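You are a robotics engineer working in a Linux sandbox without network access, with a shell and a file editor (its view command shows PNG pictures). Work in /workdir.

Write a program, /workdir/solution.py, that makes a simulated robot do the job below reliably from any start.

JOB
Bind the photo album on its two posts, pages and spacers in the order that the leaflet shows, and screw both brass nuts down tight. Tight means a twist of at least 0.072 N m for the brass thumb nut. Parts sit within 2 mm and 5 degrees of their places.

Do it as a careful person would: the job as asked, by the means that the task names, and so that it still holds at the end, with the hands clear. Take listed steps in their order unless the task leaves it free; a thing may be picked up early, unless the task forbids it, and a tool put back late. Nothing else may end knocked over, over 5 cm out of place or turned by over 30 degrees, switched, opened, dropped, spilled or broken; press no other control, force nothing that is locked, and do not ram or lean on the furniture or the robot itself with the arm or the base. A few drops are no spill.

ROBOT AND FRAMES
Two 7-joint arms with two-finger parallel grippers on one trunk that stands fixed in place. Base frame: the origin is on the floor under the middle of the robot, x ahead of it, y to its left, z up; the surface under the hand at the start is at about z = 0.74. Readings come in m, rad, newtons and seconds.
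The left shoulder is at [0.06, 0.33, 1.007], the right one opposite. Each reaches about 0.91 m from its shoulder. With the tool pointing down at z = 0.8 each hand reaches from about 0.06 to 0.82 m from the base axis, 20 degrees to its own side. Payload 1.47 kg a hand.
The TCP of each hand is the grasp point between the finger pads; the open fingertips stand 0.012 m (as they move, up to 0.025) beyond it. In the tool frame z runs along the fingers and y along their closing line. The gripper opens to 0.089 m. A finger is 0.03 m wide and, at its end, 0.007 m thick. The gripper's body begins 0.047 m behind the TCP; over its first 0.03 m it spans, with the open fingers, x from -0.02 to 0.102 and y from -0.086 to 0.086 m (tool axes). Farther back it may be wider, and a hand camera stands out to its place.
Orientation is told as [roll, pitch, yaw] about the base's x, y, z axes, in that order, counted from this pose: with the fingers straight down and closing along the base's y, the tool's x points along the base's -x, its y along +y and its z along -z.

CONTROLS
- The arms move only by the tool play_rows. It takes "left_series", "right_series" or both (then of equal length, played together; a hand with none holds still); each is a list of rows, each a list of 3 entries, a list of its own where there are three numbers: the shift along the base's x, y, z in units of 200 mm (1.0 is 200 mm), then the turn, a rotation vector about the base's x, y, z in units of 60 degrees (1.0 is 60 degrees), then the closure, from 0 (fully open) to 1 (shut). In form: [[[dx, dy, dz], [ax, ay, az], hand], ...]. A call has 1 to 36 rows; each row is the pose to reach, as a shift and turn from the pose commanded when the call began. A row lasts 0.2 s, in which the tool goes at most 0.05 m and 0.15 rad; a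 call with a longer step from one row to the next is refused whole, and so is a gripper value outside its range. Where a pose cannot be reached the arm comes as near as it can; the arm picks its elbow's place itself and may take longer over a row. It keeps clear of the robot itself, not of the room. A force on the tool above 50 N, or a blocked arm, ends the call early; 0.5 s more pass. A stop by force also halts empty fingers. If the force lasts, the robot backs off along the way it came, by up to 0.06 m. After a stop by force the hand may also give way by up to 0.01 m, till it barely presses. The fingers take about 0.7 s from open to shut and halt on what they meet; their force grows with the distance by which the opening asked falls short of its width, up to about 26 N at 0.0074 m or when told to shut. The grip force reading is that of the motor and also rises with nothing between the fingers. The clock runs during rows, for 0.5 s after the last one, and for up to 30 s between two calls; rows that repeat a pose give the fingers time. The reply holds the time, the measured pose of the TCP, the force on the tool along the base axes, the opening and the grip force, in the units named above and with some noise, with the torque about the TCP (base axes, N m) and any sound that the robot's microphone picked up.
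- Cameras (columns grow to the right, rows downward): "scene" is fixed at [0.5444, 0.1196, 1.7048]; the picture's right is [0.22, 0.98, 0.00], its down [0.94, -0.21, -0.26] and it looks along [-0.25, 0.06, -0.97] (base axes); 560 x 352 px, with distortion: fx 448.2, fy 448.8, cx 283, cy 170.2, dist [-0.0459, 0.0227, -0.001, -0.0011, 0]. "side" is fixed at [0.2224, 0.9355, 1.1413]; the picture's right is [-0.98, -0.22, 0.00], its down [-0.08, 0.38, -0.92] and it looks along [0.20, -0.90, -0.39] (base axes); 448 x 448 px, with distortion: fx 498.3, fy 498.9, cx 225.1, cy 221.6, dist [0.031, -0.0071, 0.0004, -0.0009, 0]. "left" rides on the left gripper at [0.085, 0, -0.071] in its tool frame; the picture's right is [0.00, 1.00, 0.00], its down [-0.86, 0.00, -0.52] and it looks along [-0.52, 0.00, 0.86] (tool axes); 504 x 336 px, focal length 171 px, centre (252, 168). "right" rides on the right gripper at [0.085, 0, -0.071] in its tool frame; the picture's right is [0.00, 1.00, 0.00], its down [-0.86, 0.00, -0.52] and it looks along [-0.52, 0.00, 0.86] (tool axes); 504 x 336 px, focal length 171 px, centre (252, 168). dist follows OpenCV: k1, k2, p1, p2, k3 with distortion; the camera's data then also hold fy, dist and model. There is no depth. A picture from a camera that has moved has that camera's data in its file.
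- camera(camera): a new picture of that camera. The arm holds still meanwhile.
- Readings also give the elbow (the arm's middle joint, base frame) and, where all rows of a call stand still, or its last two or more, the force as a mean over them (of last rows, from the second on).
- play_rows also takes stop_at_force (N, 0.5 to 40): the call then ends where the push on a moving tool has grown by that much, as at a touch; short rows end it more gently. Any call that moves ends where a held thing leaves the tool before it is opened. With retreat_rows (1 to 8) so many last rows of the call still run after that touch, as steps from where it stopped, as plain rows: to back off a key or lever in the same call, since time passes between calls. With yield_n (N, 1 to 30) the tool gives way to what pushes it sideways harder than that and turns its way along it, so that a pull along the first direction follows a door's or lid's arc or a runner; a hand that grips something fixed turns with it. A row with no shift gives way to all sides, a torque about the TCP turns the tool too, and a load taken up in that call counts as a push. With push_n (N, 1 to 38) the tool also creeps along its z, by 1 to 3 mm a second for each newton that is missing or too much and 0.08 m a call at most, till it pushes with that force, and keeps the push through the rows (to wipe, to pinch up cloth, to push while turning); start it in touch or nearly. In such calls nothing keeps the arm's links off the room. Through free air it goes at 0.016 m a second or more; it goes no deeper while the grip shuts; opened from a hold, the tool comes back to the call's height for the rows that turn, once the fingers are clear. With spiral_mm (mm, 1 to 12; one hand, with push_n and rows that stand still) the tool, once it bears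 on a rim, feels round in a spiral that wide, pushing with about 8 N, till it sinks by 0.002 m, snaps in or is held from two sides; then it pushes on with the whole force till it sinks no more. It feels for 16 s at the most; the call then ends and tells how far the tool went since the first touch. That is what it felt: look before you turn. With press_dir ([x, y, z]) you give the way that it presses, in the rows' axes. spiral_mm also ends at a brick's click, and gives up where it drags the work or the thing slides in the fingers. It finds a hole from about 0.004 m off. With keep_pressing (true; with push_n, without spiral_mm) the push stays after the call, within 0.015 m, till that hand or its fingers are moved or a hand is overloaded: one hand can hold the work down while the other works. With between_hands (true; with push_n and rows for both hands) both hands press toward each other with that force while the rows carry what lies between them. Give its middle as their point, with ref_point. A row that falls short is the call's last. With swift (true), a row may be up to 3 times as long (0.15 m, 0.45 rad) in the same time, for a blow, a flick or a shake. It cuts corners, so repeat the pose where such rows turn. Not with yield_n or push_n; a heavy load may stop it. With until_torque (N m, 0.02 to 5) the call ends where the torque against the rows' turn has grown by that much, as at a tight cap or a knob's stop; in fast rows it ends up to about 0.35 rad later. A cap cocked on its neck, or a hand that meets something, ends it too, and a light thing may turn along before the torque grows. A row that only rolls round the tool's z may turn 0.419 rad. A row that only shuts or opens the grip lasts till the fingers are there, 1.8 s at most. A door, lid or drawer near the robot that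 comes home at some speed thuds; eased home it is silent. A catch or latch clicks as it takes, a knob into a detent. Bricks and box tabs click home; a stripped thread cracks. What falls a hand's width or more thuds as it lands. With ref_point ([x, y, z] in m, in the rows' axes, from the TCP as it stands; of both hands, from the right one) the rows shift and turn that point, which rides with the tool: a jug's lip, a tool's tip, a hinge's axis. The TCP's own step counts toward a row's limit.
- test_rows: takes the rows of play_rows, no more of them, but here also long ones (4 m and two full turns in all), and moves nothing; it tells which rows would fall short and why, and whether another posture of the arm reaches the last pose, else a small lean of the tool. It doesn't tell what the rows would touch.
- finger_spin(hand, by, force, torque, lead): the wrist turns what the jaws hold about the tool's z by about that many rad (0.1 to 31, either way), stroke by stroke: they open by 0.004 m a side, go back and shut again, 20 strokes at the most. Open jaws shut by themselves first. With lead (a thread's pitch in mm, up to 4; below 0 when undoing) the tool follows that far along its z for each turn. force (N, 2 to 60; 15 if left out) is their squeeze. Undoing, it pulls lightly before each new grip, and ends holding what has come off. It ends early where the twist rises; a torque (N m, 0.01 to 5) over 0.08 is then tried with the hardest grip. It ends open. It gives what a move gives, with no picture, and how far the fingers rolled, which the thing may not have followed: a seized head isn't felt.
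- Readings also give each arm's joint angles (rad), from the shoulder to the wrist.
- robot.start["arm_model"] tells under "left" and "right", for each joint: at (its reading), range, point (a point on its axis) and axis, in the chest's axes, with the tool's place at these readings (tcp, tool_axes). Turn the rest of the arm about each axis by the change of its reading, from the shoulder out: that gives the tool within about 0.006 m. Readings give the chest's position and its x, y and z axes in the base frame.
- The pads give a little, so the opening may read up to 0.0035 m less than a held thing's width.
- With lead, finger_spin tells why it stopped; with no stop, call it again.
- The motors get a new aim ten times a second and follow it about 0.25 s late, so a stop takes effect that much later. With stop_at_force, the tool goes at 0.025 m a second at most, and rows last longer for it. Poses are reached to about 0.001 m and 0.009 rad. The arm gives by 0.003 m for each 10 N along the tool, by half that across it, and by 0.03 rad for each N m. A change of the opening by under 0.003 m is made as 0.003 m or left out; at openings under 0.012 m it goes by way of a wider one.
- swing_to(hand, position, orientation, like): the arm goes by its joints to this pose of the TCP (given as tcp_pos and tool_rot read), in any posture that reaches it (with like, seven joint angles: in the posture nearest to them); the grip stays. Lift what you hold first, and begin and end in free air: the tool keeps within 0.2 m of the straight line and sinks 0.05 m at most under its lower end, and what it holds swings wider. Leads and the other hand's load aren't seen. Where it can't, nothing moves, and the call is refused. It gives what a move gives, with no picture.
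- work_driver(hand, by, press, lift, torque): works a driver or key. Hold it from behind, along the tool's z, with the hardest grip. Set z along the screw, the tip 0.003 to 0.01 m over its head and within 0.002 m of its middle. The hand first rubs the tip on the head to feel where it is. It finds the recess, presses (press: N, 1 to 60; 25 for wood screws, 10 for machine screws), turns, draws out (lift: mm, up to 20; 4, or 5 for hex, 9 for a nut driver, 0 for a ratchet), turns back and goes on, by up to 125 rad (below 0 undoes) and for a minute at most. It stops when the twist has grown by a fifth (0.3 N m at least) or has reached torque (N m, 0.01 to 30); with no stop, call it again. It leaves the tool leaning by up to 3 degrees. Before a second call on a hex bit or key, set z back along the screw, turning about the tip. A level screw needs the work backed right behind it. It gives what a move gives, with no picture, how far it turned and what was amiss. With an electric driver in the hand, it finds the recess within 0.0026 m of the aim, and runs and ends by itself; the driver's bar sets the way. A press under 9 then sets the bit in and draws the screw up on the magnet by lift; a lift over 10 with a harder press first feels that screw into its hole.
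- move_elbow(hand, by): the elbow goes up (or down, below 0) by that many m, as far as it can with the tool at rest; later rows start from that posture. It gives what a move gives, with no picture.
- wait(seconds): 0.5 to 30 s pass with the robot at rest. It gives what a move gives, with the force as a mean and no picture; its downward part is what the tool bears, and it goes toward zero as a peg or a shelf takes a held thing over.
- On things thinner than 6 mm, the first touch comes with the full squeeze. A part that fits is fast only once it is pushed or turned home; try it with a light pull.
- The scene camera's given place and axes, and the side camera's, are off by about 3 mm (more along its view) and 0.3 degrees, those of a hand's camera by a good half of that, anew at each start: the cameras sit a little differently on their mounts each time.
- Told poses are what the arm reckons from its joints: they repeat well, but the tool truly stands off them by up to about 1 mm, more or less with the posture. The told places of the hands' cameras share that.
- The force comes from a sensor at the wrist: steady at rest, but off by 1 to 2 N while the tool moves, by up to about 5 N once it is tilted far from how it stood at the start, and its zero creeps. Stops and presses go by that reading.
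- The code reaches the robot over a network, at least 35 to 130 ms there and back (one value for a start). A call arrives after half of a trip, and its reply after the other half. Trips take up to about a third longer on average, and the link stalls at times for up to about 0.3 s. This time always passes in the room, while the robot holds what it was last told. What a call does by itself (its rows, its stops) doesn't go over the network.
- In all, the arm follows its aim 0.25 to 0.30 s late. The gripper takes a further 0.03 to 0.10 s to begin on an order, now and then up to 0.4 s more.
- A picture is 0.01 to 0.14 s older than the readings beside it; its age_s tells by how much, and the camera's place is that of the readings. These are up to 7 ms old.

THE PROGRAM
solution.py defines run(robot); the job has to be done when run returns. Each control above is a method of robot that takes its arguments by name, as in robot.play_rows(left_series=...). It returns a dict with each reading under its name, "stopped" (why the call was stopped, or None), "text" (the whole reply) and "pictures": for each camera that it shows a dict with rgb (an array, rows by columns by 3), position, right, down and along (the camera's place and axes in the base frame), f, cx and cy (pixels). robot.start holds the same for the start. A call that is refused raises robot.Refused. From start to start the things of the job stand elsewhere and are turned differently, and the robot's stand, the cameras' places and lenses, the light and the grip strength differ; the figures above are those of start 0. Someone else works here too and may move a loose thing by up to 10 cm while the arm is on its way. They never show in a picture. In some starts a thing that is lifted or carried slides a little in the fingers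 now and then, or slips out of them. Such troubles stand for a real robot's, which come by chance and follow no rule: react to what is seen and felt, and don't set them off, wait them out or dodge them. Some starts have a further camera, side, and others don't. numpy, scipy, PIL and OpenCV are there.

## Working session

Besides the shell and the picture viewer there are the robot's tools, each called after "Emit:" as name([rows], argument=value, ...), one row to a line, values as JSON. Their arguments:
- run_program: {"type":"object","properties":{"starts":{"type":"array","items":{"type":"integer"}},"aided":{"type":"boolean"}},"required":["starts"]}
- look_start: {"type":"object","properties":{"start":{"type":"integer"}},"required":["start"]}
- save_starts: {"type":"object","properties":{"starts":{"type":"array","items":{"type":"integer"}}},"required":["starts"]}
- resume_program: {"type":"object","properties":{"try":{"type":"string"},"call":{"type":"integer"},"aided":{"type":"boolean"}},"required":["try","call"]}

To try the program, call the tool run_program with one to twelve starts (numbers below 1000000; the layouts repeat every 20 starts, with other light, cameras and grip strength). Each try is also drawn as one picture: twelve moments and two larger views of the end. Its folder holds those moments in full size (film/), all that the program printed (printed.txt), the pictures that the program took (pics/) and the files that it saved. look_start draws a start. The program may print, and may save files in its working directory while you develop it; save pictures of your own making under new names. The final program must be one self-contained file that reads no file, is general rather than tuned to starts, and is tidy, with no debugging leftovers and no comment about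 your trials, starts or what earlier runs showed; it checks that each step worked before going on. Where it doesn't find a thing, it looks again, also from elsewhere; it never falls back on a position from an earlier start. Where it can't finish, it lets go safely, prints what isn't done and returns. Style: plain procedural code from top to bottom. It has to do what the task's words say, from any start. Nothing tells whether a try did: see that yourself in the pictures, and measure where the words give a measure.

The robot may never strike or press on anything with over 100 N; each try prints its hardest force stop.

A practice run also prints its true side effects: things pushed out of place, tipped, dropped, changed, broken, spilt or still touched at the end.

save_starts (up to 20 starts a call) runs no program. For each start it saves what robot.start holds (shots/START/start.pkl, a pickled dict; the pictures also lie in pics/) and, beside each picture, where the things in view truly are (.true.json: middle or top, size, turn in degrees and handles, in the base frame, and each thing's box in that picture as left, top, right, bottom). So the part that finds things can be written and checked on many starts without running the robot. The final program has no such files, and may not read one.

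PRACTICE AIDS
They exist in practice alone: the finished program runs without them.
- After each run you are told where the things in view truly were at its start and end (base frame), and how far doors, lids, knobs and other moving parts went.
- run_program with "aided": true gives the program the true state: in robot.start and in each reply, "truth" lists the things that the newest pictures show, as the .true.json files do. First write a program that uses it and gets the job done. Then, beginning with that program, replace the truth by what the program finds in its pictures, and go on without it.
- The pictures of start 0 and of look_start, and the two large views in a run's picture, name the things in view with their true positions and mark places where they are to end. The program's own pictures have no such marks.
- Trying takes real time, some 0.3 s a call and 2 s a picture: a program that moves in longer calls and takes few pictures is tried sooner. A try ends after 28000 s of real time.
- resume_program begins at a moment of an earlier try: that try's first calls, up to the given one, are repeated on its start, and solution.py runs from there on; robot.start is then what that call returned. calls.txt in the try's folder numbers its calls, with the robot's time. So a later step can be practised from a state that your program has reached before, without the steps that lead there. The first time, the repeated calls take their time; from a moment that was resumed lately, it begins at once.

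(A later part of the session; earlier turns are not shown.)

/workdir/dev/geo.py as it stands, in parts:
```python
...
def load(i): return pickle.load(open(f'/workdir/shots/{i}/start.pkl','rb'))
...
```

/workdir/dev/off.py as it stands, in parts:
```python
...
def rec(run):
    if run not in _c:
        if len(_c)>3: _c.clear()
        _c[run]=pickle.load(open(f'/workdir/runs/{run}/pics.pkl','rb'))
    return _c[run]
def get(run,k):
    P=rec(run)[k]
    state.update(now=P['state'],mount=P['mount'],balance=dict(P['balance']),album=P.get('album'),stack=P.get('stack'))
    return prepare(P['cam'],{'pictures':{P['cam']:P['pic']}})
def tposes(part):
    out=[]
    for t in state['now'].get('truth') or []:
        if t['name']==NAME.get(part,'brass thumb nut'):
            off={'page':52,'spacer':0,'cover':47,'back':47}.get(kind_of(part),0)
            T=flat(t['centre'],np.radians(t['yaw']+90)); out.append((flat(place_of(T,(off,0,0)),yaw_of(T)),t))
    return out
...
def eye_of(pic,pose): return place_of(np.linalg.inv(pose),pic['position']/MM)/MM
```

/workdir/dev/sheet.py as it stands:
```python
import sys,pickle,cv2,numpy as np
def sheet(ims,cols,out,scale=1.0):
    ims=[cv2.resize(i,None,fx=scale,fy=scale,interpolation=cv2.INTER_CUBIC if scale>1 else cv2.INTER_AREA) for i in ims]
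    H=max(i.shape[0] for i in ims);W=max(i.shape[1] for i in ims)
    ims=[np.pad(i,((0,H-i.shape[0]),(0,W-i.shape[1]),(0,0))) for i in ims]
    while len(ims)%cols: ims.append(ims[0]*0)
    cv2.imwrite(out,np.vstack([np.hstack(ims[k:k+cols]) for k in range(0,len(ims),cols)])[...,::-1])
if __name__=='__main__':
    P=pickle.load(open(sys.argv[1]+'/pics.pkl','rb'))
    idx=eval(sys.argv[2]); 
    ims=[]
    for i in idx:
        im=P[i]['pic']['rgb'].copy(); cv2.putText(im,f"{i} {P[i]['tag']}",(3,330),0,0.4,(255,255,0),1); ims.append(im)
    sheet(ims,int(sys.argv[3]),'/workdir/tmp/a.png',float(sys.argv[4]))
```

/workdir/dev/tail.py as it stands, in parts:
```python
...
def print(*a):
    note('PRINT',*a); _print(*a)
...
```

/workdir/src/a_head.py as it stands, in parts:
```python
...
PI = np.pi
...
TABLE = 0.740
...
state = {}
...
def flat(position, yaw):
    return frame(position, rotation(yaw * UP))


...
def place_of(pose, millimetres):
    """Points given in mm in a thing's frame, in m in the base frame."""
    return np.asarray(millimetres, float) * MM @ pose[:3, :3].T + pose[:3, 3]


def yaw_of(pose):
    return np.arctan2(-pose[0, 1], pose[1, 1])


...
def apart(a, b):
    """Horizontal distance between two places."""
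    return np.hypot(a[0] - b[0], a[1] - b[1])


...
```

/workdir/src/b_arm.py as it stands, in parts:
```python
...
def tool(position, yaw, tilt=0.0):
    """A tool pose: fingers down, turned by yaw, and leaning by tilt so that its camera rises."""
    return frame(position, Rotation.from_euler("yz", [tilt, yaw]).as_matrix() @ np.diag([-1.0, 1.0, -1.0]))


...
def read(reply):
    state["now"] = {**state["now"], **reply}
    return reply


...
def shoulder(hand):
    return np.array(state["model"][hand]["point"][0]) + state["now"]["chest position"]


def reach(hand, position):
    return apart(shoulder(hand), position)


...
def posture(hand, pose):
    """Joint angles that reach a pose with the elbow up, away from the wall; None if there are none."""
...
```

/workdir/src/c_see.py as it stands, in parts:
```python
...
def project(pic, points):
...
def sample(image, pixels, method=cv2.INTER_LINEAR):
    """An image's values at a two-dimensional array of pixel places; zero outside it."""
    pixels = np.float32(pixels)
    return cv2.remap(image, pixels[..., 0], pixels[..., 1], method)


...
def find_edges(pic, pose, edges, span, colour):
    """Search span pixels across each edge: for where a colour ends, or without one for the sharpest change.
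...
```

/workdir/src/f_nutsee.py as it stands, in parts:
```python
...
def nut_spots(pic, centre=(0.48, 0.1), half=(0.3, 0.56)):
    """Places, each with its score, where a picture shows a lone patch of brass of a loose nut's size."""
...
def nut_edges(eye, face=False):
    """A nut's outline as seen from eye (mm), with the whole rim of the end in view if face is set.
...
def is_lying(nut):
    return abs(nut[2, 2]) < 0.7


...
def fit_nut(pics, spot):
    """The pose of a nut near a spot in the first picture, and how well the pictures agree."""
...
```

View /workdir/start0/pics/000_side.png

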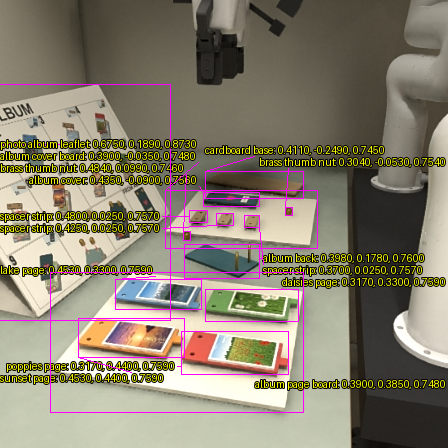

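View /workdir/start0/pics/000_scene.png

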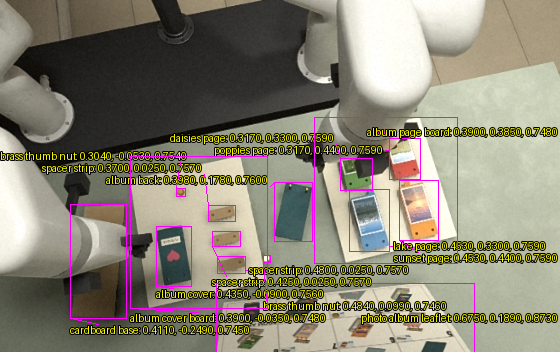

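```bash
cd /workdir; cat > tmp/n6.py <<'E'
exec(open('/workdir/dev/off.py').read())
runs=sorted(os.path.basename(r) for r in glob.glob('runs/019_*')+glob.glob('runs/020_*'))
def overlap(pic,nut,lo=0.3,hi=0.55):
    e=nut_edges(eye_of(pic,nut))
    px=project(pic,place_of(nut,e[:,:3])); c=np.round(project(pic,nut[:3,3]))
    hull=cv2.convexHull(np.int32(np.round((px-c+16+0.375)*4*16)))
    m=np.zeros((132,132),np.float32); cv2.fillConvexPoly(m,hull,1,cv2.LINE_8,4)
    m=cv2.GaussianBlur(cv2.resize(m,(33,33),interpolation=cv2.INTER_AREA),(0,0),0.8)
    g=np.stack(np.meshgrid(np.arange(-16,17)+c[0],np.arange(-16,17)+c[1]),-1)
    s=np.clip((sample(pic['hsv'][...,1],g)-lo)/(hi-lo),0,1)
    return np.corrcoef(m.ravel(),s.ravel())[0,1]
def strength(pic,nut):
    e=nut_edges(eye_of(pic,nut),True)
    pix,nrm,seen,found=find_edges(pic,nut,e,1.5,None)
    miss=((project(pic,place_of(nut,e[:,:3]))-pix)*nrm).sum(1)
    return (found*np.exp(-(miss/0.6)**2)).mean()
def cases():
  for run in runs:
    for first in (3,8):
      if first+4>len(rec(run)): continue
      yield run,[first+k for k in (2,3,4) if first+k<len(rec(run))]
  yield '021_start4',[12,13,14]
for run,idx in cases():
    pics=[get(run,k) for k in idx]; state['album']=flat([2,2,TABLE],0)
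    c=pics[0]['tool'][:3,3]
    n=min([t[1] for t in tposes('nut')] or [dict(centre=[0.403,-0.121,0.747],tilt=87)],key=lambda t:apart(t['centre'],c))
    if apart(n['centre'],c)>0.02: continue
    sp=nut_spots(pics[0],c,(0.05,0.05))
    F=fit_nut(pics,sp[0][1])
    out=[]
    for fn in (lambda f:f[1],lambda f:np.mean([strength(p,f[0]) for p in pics]),lambda f:np.mean([overlap(p,f[0]) for p in pics]),lambda f:np.mean([overlap(p,f[0],0.2,0.45) for p in pics])):
        st=max(fn(f) for f in F if not is_lying(f[0])); ly=max(fn(f) for f in F if is_lying(f[0]))
        out.append(f'{st:.2f} {st-ly:+.3f}')
    print(run[4:],idx[0],'t',n['tilt'],' | '.join(out))
E
python3 tmp/n6.py
```

```text
start0 5 t 0 0.70 +0.076 | 0.46 +0.041 | 0.97 +0.040 | 0.93 +0.030
start0 10 t 0 0.67 +0.034 | 0.49 +0.084 | 0.92 +0.014 | 0.88 +0.004
start1 5 t 0 0.72 +0.145 | 0.42 +0.070 | 0.96 +0.030 | 0.95 +0.030
start1 10 t 0 0.76 +0.224 | 0.46 +0.114 | 0.97 +0.042 | 0.96 +0.037
start2 5 t 0 0.69 +0.093 | 0.42 +0.042 | 0.84 +0.035 | 0.86 +0.029
start2 10 t 180 0.73 +0.148 | 0.50 +0.099 | 0.88 -0.007 | 0.92 +0.015
start3 5 t 0 0.71 +0.107 | 0.49 +0.123 | 0.97 +0.045 | 0.94 +0.034
start3 10 t 0 0.77 +0.176 | 0.50 +0.123 | 0.98 +0.048 | 0.95 +0.035
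start4 5 t 87 0.54 -0.219 | 0.39 -0.177 | 0.86 -0.026 | 0.82 -0.013
start4 10 t 0 0.75 +0.170 | 0.46 +0.052 | 0.97 +0.042 | 0.94 +0.030
start5 10 t 0 0.74 +0.159 | 0.47 +0.114 | 0.96 +0.038 | 0.93 +0.033
start6 5 t 0 0.87 +0.156 | 0.59 +0.140 | 0.96 +0.033 | 0.90 +0.021
start6 10 t 0 0.79 +0.157 | 0.52 +0.119 | 0.98 +0.038 | 0.95 +0.030
start7 5 t 0 0.77 +0.181 | 0.45 +0.087 | 0.96 +0.044 | 0.94 +0.036
start7 10 t 0 0.82 +0.194 | 0.49 +0.121 | 0.97 +0.040 | 0.95 +0.030
start8 10 t 0 0.72 +0.084 | 0.48 +0.076 | 0.93 +0.047 | 0.88 +0.041
start9 5 t 0 0.72 +0.141 | 0.50 +0.121 | 0.96 +0.038 | 0.95 +0.038
start9 10 t 180 0.85 +0.239 | 0.57 +0.186 | 0.87 +0.026 | 0.83 +0.024
start10 5 t 0 0.66 -0.015 | 0.47 +0.014 | 0.96 +0.015 | 0.95 +0.019
start11 5 t 0 0.81 +0.202 | 0.57 +0.157 | 0.97 +0.045 | 0.95 +0.034
start11 10 t 0 0.69 +0.057 | 0.46 +0.084 | 0.81 +0.000 | 0.83 -0.004
start14 5 t 0 0.75 +0.161 | 0.45 +0.073 | 0.95 +0.016 | 0.94 +0.017
start14 10 t 0 0.73 +0.087 | 0.41 -0.003 | 0.94 +0.013 | 0.92 +0.009
start16 5 t 180 0.86 +0.200 | 0.70 +0.280 | 0.94 +0.037 | 0.94 +0.037
start16 10 t 0 0.77 +0.137 | 0.49 +0.095 | 0.98 +0.047 | 0.95 +0.041
start17 5 t 0 0.67 +0.059 | 0.41 +0.034 | 0.93 +0.018 | 0.92 +0.012
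start17 10 t 0 0.73 +0.184 | 0.46 +0.094 | 0.93 +0.024 | 0.91 +0.022
start18 5 t 0 0.73 +0.115 | 0.48 +0.105 | 0.85 +0.046 | 0.83 +0.033
start18 10 t 0 0.78 +0.210 | 0.45 +0.089 | 0.82 +0.015 | 0.81 +0.005
start19 5 t 0 0.78 +0.168 | 0.50 +0.115 | 0.96 +0.047 | 0.95 +0.039
```

```bash
cd /workdir; cat > tmp/n7.py <<'E'
exec(open('/workdir/dev/off.py').read())
runs=sorted(os.path.basename(r) for r in glob.glob('runs/019_*')+glob.glob('runs/020_*'))
for run in runs+['021_start4']:
    nuts=[];back=None
    pics=[]
    for k in range(3):
        pics.append(get(run,k)); nuts+=[t[1]['centre'] for t in tposes('nut')]; back=back or tposes('back')
    if run[:3]=='021': nuts=[[0.403,-0.121],[0.475,-0.07]]; state['album']=flat([0.5408,0.1242,TABLE],0)
    else: state['album']=flat([*back[0][0][:2,3],TABLE],yaw_of(back[0][0]))
    out=[]
    for p in pics:
        t=time.time(); S=nut_spots(p)
        out.append(p['camera'][0]+': '+' '.join(f"{s:.2f}" + (f"({min(apart(x,n) for n in nuts)*1e3:.0f})" if min(apart(x,n) for n in nuts)<0.015 else f"!{x[:2].round(2)}") for s,x in S))
    print(run[4:],' | '.join(out),f'{time.time()-t:.1f}')
E
python3 tmp/n7.py
```

```text
start0 l: 0.89(8) 0.87(2) 0.83![0.66 0.17] 0.42![0.63 0.25] 0.41![0.64 0.1 ] | r: 0.64(3) 0.55(3) | s: 0.74(7) 0.44![0.49 0.46] 0.1
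start1 l: 0.83(8) 0.46![0.33 0.35] | r: 0.76(1) 0.66(1) | s: 0.65(5) 0.0
start2 l: 0.90(4) 0.83(2) 0.39![0.5  0.38] | r: 0.76(4) 0.55(2) | s: 0.60(5) 0.48![0.6  0.41] 0.44![0.6  0.39] 0.1
start3 l: 0.84(7) 0.81(5) | r: 0.77(4) 0.76(4) | s: 0.69(1) 0.69(1) 0.0
start4 l: 0.94(5) 0.92(5) 0.45![0.65 0.4 ] 0.43![0.55 0.38] 0.40![0.65 0.38] | r: 0.81(1) | s: 0.86(6) 0.76(8) 0.0
start5 l: 0.92(5) 0.83(3) 0.51![0.45 0.44] 0.48![0.55 0.42] 0.48![0.55 0.46] | r: 0.75(1) | s: 0.73(2) 0.0
start6 l: 0.81(6) 0.81(4) | r: 0.82(3) | s:  0.0
start7 l: 0.87(6) | r: 0.83(2) | s: 0.78(2) 0.57(1) 0.0
start8 l: 0.95(7) 0.85(6) | r: 0.77(2) | s:  0.0
start9 l: 0.80(4) 0.45![0.33 0.35] | r: 0.79(2) 0.74(1) 0.39![0.67 0.1 ] 0.36![0.66 0.07] | s: 0.72(12) 0.47(12) 0.0
start10 l: 0.64(4) | r: 0.56(3) | s: 0.53![0.21 0.54] 0.38![0.18 0.43] 0.0
start11 l: 0.91(3) 0.74(4) 0.44![ 0.38 -0.19] | r: 0.76(1) 0.67(2) | s: 0.70(7) 0.42(9) 0.0
start14 l: 0.82(8) 0.56![0.33 0.3 ] | r: 0.80(3) 0.46![0.45 0.29] 0.43![0.56 0.28] | s: 0.68(2) 0.0
start16 l: 0.95(4) 0.79(2) 0.36![ 0.33 -0.12] | r: 0.83(0) 0.71(2) | s: 0.76(4) 0.51(6) 0.36![ 0.23 -0.33] 0.1
start17 l: 0.56![0.5 0.3] 0.54(7) 0.49![0.5  0.28] 0.37![0.28 0.3 ] 0.36![0.39 0.28] | r: 0.68(3) 0.62(0) 0.50![0.5  0.31] 0.43![0.5  0.28] | s: 0.39![ 0.7  -0.03] 0.0
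start18 l: 0.84(4) 0.81(3) 0.52![0.6  0.46] 0.43![0.6  0.43] 0.39![0.5  0.44] | r: 0.78(4) 0.69(2) | s:  0.0
start19 l: 0.88(7) 0.69![0.65 0.12] 0.39![0.28 0.4 ] | r: 0.85(2) 0.76(2) 0.54![0.65 0.24] 0.39![0.65 0.16] 0.35![0.64 0.13] | s: 0.75(1) 0.71(2) 0.0
start4 l: 0.92(5) 0.89(5) | r: 0.83(1) | s: 0.84(6) 0.76(8) 0.0
```

```bash
cd /workdir; cat > tmp/r1.py <<'E'
exec(open('/workdir/dev/off.py').read())
import json
st=pickle.load(open('shots/0/start.pkl','rb'))
state.update(now=st,model=st['arm_model'])
print(np.array(st['arm_model']['right']['range']).round(2).tolist())
for r in (0.6,0.64,0.66,0.68,0.69,0.7,0.71,0.72):
    print(r,[None if (j:=posture('right',tool(shoulder('right')*[1,1,0]+[r*0.6,r*0.8,z],PI))) is None else round(j[3],2) for z in (0.77,0.80,0.83,0.86,0.88)])
for s in range(20):
    seen={}
    for f in glob.glob(f'shots/{s}/pics/*.true.json'):
        d=json.load(open(f)); d=d if isinstance(d,list) else d.get('things',d)
        for t in d: seen.setdefault(t['name'],t)
    b=seen['album page board']; P=flat(b['centre'],np.radians(b['yaw']+90))
    o=[]
    for phi in np.radians([20,30,40]):
        p=place_of(P,(-125+107*np.cos(phi)-30*np.sin(phi),-125-4-107*np.sin(phi)-30*np.cos(phi),0))
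        o.append(f"{p[:2].round(3)} R{reach('right',p):.3f} L{reach('left',p):.3f}")
    print(s,b['centre'][:2],b['yaw'],*o)
E
python3 tmp/r1.py
```

```text
[[-3.05, 3.05], [-2.02, 2.06], [-3.05, 3.05], [-0.05, 3.16], [-3.05, 3.05], [-1.66, 3.11], [-3.05, 3.05]]
0.6 [np.float64(1.67), np.float64(1.66), np.float64(1.64), np.float64(1.62), np.float64(1.59)]
0.64 [np.float64(1.44), np.float64(1.43), np.float64(1.41), np.float64(1.38), np.float64(1.36)]
0.66 [np.float64(1.3), np.float64(1.3), np.float64(1.27), np.float64(1.24), np.float64(1.21)]
0.68 [np.float64(1.15), np.float64(1.14), np.float64(1.12), np.float64(1.08), np.float64(1.04)]
0.69 [np.float64(1.06), np.float64(1.05), np.float64(1.02), np.float64(0.98), np.float64(0.94)]
0.7 [np.float64(0.96), np.float64(0.94), np.float64(0.91), np.float64(0.86), np.float64(0.81)]
0.71 [np.float64(0.83), np.float64(0.81), np.float64(0.77), np.float64(0.69), np.float64(0.62)]
0.72 [np.float64(0.65), np.float64(0.62), np.float64(0.52), None, None]
0 [0.39, 0.385] -90.0 [0.35 0.19] R0.599 L0.326 [0.34 0.18] R0.580 L0.322 [0.33 0.16] R0.562 L0.315
1 [0.44, 0.285] -90.0 [0.41 0.09] R0.545 L0.420 [0.39 0.08] R0.525 L0.418 [0.38 0.06] R0.506 L0.414
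2 [0.49, 0.335] -90.0 [0.46 0.14] R0.615 L0.438 [0.44 0.13] R0.596 L0.433 [0.43 0.11] R0.577 L0.426
3 [0.39, 0.385] -90.0 [0.35 0.19] R0.599 L0.326 [0.34 0.18] R0.580 L0.322 [0.33 0.16] R0.562 L0.315
4 [0.54, 0.335] -90.0 [0.51 0.14] R0.648 L0.484 [0.49 0.13] R0.629 L0.478 [0.48 0.11] R0.610 L0.470
5 [0.44, 0.385] -90.0 [0.41 0.19] R0.625 L0.372 [0.39 0.18] R0.606 L0.366 [0.38 0.16] R0.588 L0.358
6 [0.39, 0.385] -90.0 [0.35 0.19] R0.599 L0.326 [0.34 0.18] R0.580 L0.322 [0.33 0.16] R0.562 L0.315
7 [0.49, 0.335] -90.0 [0.46 0.14] R0.615 L0.438 [0.44 0.13] R0.596 L0.433 [0.43 0.11] R0.577 L0.426
8 [0.49, 0.385] -90.0 [0.46 0.19] R0.654 L0.419 [0.44 0.18] R0.635 L0.412 [0.43 0.16] R0.616 L0.403
9 [0.44, 0.285] -90.0 [0.41 0.09] R0.545 L0.420 [0.39 0.08] R0.525 L0.418 [0.38 0.06] R0.506 L0.414
10 [0.463, 0.289] -87.0 [0.44 0.09] R0.568 L0.446 [0.43 0.08] R0.549 L0.445 [0.41 0.07] R0.530 L0.441
11 [0.49, 0.385] -90.0 [0.46 0.19] R0.654 L0.419 [0.44 0.18] R0.635 L0.412 [0.43 0.16] R0.616 L0.403
12 [0.54, 0.435] -90.0 [0.51 0.24] R0.724 L0.454 [0.49 0.23] R0.705 L0.445 [0.48 0.21] R0.686 L0.433
13 [0.49, 0.285] -90.0 [0.46 0.09] R0.578 L0.462 [0.44 0.08] R0.558 L0.459 [0.43 0.06] R0.539 L0.454
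14 [0.44, 0.235] -90.0 [0.41 0.04] R0.507 L0.450 [0.39 0.03] R0.488 L0.450 [0.38 0.01] R0.468 L0.448
15 [0.44, 0.335] -90.0 [0.41 0.14] R0.584 L0.393 [0.39 0.13] R0.565 L0.390 [0.38 0.11] R0.546 L0.384
16 [0.49, 0.335] -90.0 [0.46 0.14] R0.615 L0.438 [0.44 0.13] R0.596 L0.433 [0.43 0.11] R0.577 L0.426
17 [0.39, 0.235] -90.0 [0.35 0.04] R0.474 L0.413 [0.34 0.03] R0.455 L0.415 [0.33 0.01] R0.436 L0.414
18 [0.49, 0.385] -90.0 [0.46 0.19] R0.654 L0.419 [0.44 0.18] R0.635 L0.412 [0.43 0.16] R0.616 L0.403
19 [0.39, 0.335] -90.0 [0.35 0.14] R0.556 L0.350 [0.34 0.13] R0.537 L0.348 [0.33 0.11] R0.519 L0.344
```

```bash
cd /workdir; cat dev/e1.py; cat dev/e4b.py dev/e3b.py | head -70; grep -n "finger_spin" -A3 runs/01[5-8]*/log.txt | cut -c1-420 | head -40
```

```text
def start_up(robot):
    start=robot.start
    state.update(robot=robot, now=start, model=start["arm_model"], mount={}, balance={}, stack=[], lost={}, taken=[], gap={h:FULL_GAP for h in HANDS})
    state["aim"]={h:measured(h) for h in HANDS}
    for h in HANDS: calibrate(h, prepare(h,start))

def run(robot):
    start_up(robot)
    survey()
    tr=state['now']['truth']
    pb=[t for t in tr if t['name']=='album page board'][0]['centre']
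    g=pb[1]-0.21
    target=flat([min(pb[0],0.06+np.sqrt(0.67**2-(g+0.33)**2)),g,TABLE],0)
    hand,back=locate('back')
    move_album(hand,back,target)
    state['album']=find_part(hand,'back',target)
    for part in ORDER: add_part(part)
    park('left'); park('right'); look('scene')
def run(robot):
    start_up(robot)
    survey()
    nuts=[t[1] for t in true_poses('nut')]
    h='right'
    for i in range(len(nuts)):
        n=np.array(nuts[i]['centre'])
        travel(h,tool([n[0]-0.06,n[1],TRAVEL+0.015],PI)); look(h)
        n=np.array(min([t[1]['centre'] for t in true_poses('nut')],key=lambda c:apart(c,n)))
        for yaw,x in ((PI,-0.075),(PI,-0.01),(PI+1.3,-0.01),(PI-1.3,-0.01)):
            d=np.array([-np.cos(yaw),-np.sin(yaw),0])
            move(h,tool([*(n+x*d)[:2],TABLE+0.068],yaw)); look(h)
def rows(h,L,**o):
    c=float(np.clip(1-state['gap'][h]/FULL_GAP,0,1))
    return read(state['robot'].play_rows(**{h+'_series':[[[d[0]/200,d[1]/200,d[2]/200],[0,0,-a/(PI/3)],c] for d,a in L]},**o))
def tell():
    look('right'); n=[(t[1]['centre'],t[1]['yaw']) for t in true_poses('nut') if t[1]['tilt']<10][0]; b=true_poses('back')[0][1]['yaw']
    note(n,b,round(np.degrees(wrap(np.radians(n[1]-b)))))
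def run(robot):
    resume_up(robot)
    h='right'
    for tq in (0.08,0.1,0.1,0.12,0.15,0.2,0.3):
        r=read(robot.finger_spin(hand=h,by=3.0,force=15,lead=0.8,torque=tq)); note(r['text'][:300].replace('\n',' | ')); tell()
    note(list(r))
runs/018_start4/log.txt:1:1 t512.6 finger_spin  {'by': 3.0, 'force': 15, 'lead': 0.8, 'torque': 0.08} R p[538.1, 104.5, 800.5] r[0.003, -0.016, 2.967] F[-0.2, 0.5, 0.6] T[-0.08, -0.03, -0.01] w22.4 g0.0 j3=0.04 j7=0.92 STOP:the twist at the wrist rose to the torque asked for
runs/018_start4/log.txt-2-      > fingers rolled: 0.14
runs/018_start4/log.txt-3-      > strokes: 2
runs/018_start4/log.txt-4-# clock: 512.6 | left_tcp_pos: [0.3995, 0.5004, 0.9104] | left_tool_rot: [-0.004, -0.002, 3.14] | left_ft_force: [0.1, -0.3, -0.2] | left_mean force: [-0.06, -0.3, -0.17] | left_wrist_torque: [0.04, 0.0, 0.01] | left_width: 0.0889 | left_grasp_force: 0.1 | left_joint angles: [-0.086, -0.244, -0.367, 2.452, -0.115, 0.
--
runs/018_start4/log.txt:8:3 t524.5 finger_spin  {'by': 3.0, 'force': 15, 'lead': 0.8, 'torque': 0.1} R p[537.9, 104.1, 800.4] r[0.005, -0.018, 2.719] F[-0.2, 0.3, 0.6] T[-0.03, -0.02, 0.0] w22.9 g0.1 j3=-0.01 j7=1.15 STOP:the twist at the wrist rose to the torque asked for
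runs/018_start4/log.txt-9-      > fingers rolled: 0.14
runs/018_start4/log.txt-10-      > strokes: 2
runs/018_start4/log.txt-11-# clock: 524.5 | left_tcp_pos: [0.3995, 0.5004, 0.9104] | left_tool_rot: [-0.004, -0.002, 3.14] | left_ft_force: [-0.1, -0.4, 0.0] | left_mean force: [-0.08, -0.31, -0.18] | left_wrist_torque: [0.05, -0.02, 0.01] | left_width: 0.0889 | left_grasp_force: 0.1 | left_joint angles: [-0.086, -0.244, -0.367, 2.452, -0.115,
--
runs/018_start4/log.txt:14:5 t535.5 finger_spin  {'by': 3.0, 'force': 15, 'lead': 0.8, 'torque': 0.1} R p[538.0, 104.0, 800.2] r[0.009, -0.017, 2.529] F[-0.4, 0.4, 0.9] T[-0.05, -0.05, 0.0] w22.9 g0.0 j3=-0.04 j7=1.32 STOP:the twist at the wrist rose to the torque asked for
runs/018_start4/log.txt-15-      > fingers rolled: 0.035
runs/018_start4/log.txt-16-      > strokes: 2
runs/018_start4/log.txt-17-# clock: 535.5 | left_tcp_pos: [0.3995, 0.5004, 0.9105] | left_tool_rot: [-0.004, -0.002, 3.14] | left_ft_force: [-0.5, -0.1, -0.3] | left_mean force: [-0.12, -0.29, -0.29] | left_wrist_torque: [0.0, -0.09, 0.01] | left_width: 0.0889 | left_grasp_force: 0.1 | left_joint angles: [-0.086, -0.244, -0.367, 2.452, -0.115,
--
runs/018_start4/log.txt:20:7 t548.6 finger_spin  {'by': 3.0, 'force': 15, 'lead': 0.8, 'torque': 0.12} R p[537.9, 104.0, 800.3] r[0.014, -0.014, 1.943] F[-0.1, -0.1, 0.5] T[0.03, -0.01, -0.01] w23.5 g0.1 j3=-0.15 j7=1.85 STOP:the twist at the wrist rose to the torque asked for
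runs/018_start4/log.txt-21-      > fingers rolled: 0.454
runs/018_start4/log.txt-22-      > strokes: 2
runs/018_start4/log.txt-23-# clock: 548.6 | left_tcp_pos: [0.3995, 0.5004, 0.9105] | left_tool_rot: [-0.004, -0.002, 3.14] | left_ft_force: [-0.1, -0.4, -0.1] | left_mean force: [-0.21, -0.33, -0.25] | left_wrist_torque: [0.06, -0.03, 0.01] | left_width: 0.0889 | left_grasp_force: 0.1 | left_joint angles: [-0.086, -0.244, -0.367, 2.452, -0.115
--
runs/018_start4/log.txt:26:9 t560.3 finger_spin  {'by': 3.0, 'force': 15, 'lead': 0.8, 'torque': 0.15} R p[538.3, 103.7, 800.2] r[0.014, -0.014, 1.685] F[-0.4, 0.3, 0.8] T[-0.03, -0.06, 0.0] w22.9 g0.2 j3=-0.20 j7=2.08 STOP:the twist at the wrist rose to the torque asked for
runs/018_start4/log.txt-27-      > fingers rolled: 0.14
runs/018_start4/log.txt-28-      > strokes: 2
runs/018_start4/log.txt-29-# clock: 560.3 | left_tcp_pos: [0.3995, 0.5004, 0.9105] | left_tool_rot: [-0.004, -0.002, 3.14] | left_ft_force: [-0.3, -0.3, -0.1] | left_mean force: [0.01, -0.46, -0.16] | left_wrist_torque: [0.04, -0.06, 0.01] | left_width: 0.0889 | left_grasp_force: 0.1 | left_joint angles: [-0.086, -0.244, -0.367, 2.452, -0.115,
--
runs/018_start4/log.txt:32:11 t583.5 finger_spin  {'by': 3.0, 'force': 15, 'lead': 0.8, 'torque': 0.2} R p[536.3, 103.0, 800.5] r[0.009, -0.018, 1.829] F[-0.3, -0.1, 0.9] T[0.03, -0.04, -0.01] w23.5 g0.1 j3=-0.16 j7=1.95
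runs/018_start4/log.txt-33-      > fingers rolled: 3.002
runs/018_start4/log.txt-34-      > strokes: 3
runs/018_start4/log.txt-35-# clock: 583.5 | left_tcp_pos: [0.3995, 0.5004, 0.9105] | left_tool_rot: [-0.004, -0.002, 3.14] | left_ft_force: [-0.6, -0.4, -0.2] | left_mean force: [-0.53, -0.54, -0.17] | left_wrist_torque: [0.05, -0.1, 0.01] | left_width: 0.0889 | left_grasp_force: 0.0 | left_joint angles: [-0.086, -0.244, -0.367, 2.452, -0.115,
--
runs/018_start4/log.txt:38:13 t606.5 finger_spin  {'by': 3.0, 'force': 15, 'lead': 0.8, 'torque': 0.3} R p[534.6, 100.7, 800.2] r[0.004, -0.021, 1.96] F[-0.1, 0.2, 0.6] T[-0.02, -0.02, 0.0] w22.9 g0.1 j3=-0.13 j7=1.83
runs/018_start4/log.txt-39-      > fingers rolled: 3.002
runs/018_start4/log.txt-40-      > strokes: 3
runs/018_start4/log.txt-41-# clock: 606.5 | left_tcp_pos: [0.3995, 0.5004, 0.9105] | left_tool_rot: [-0.004, -0.002, 3.14] | left_ft_force: [-0.2, -0.4, -0.1] | left_mean force: [-0.12, -0.52, -0.14] | left_wrist_torque: [0.05, -0.05, 0.0] | left_width: 0.0889 | left_grasp_force: 0.0 | left_joint angles: [-0.087, -0.244, -0.365, 2.452, -0.115,
```

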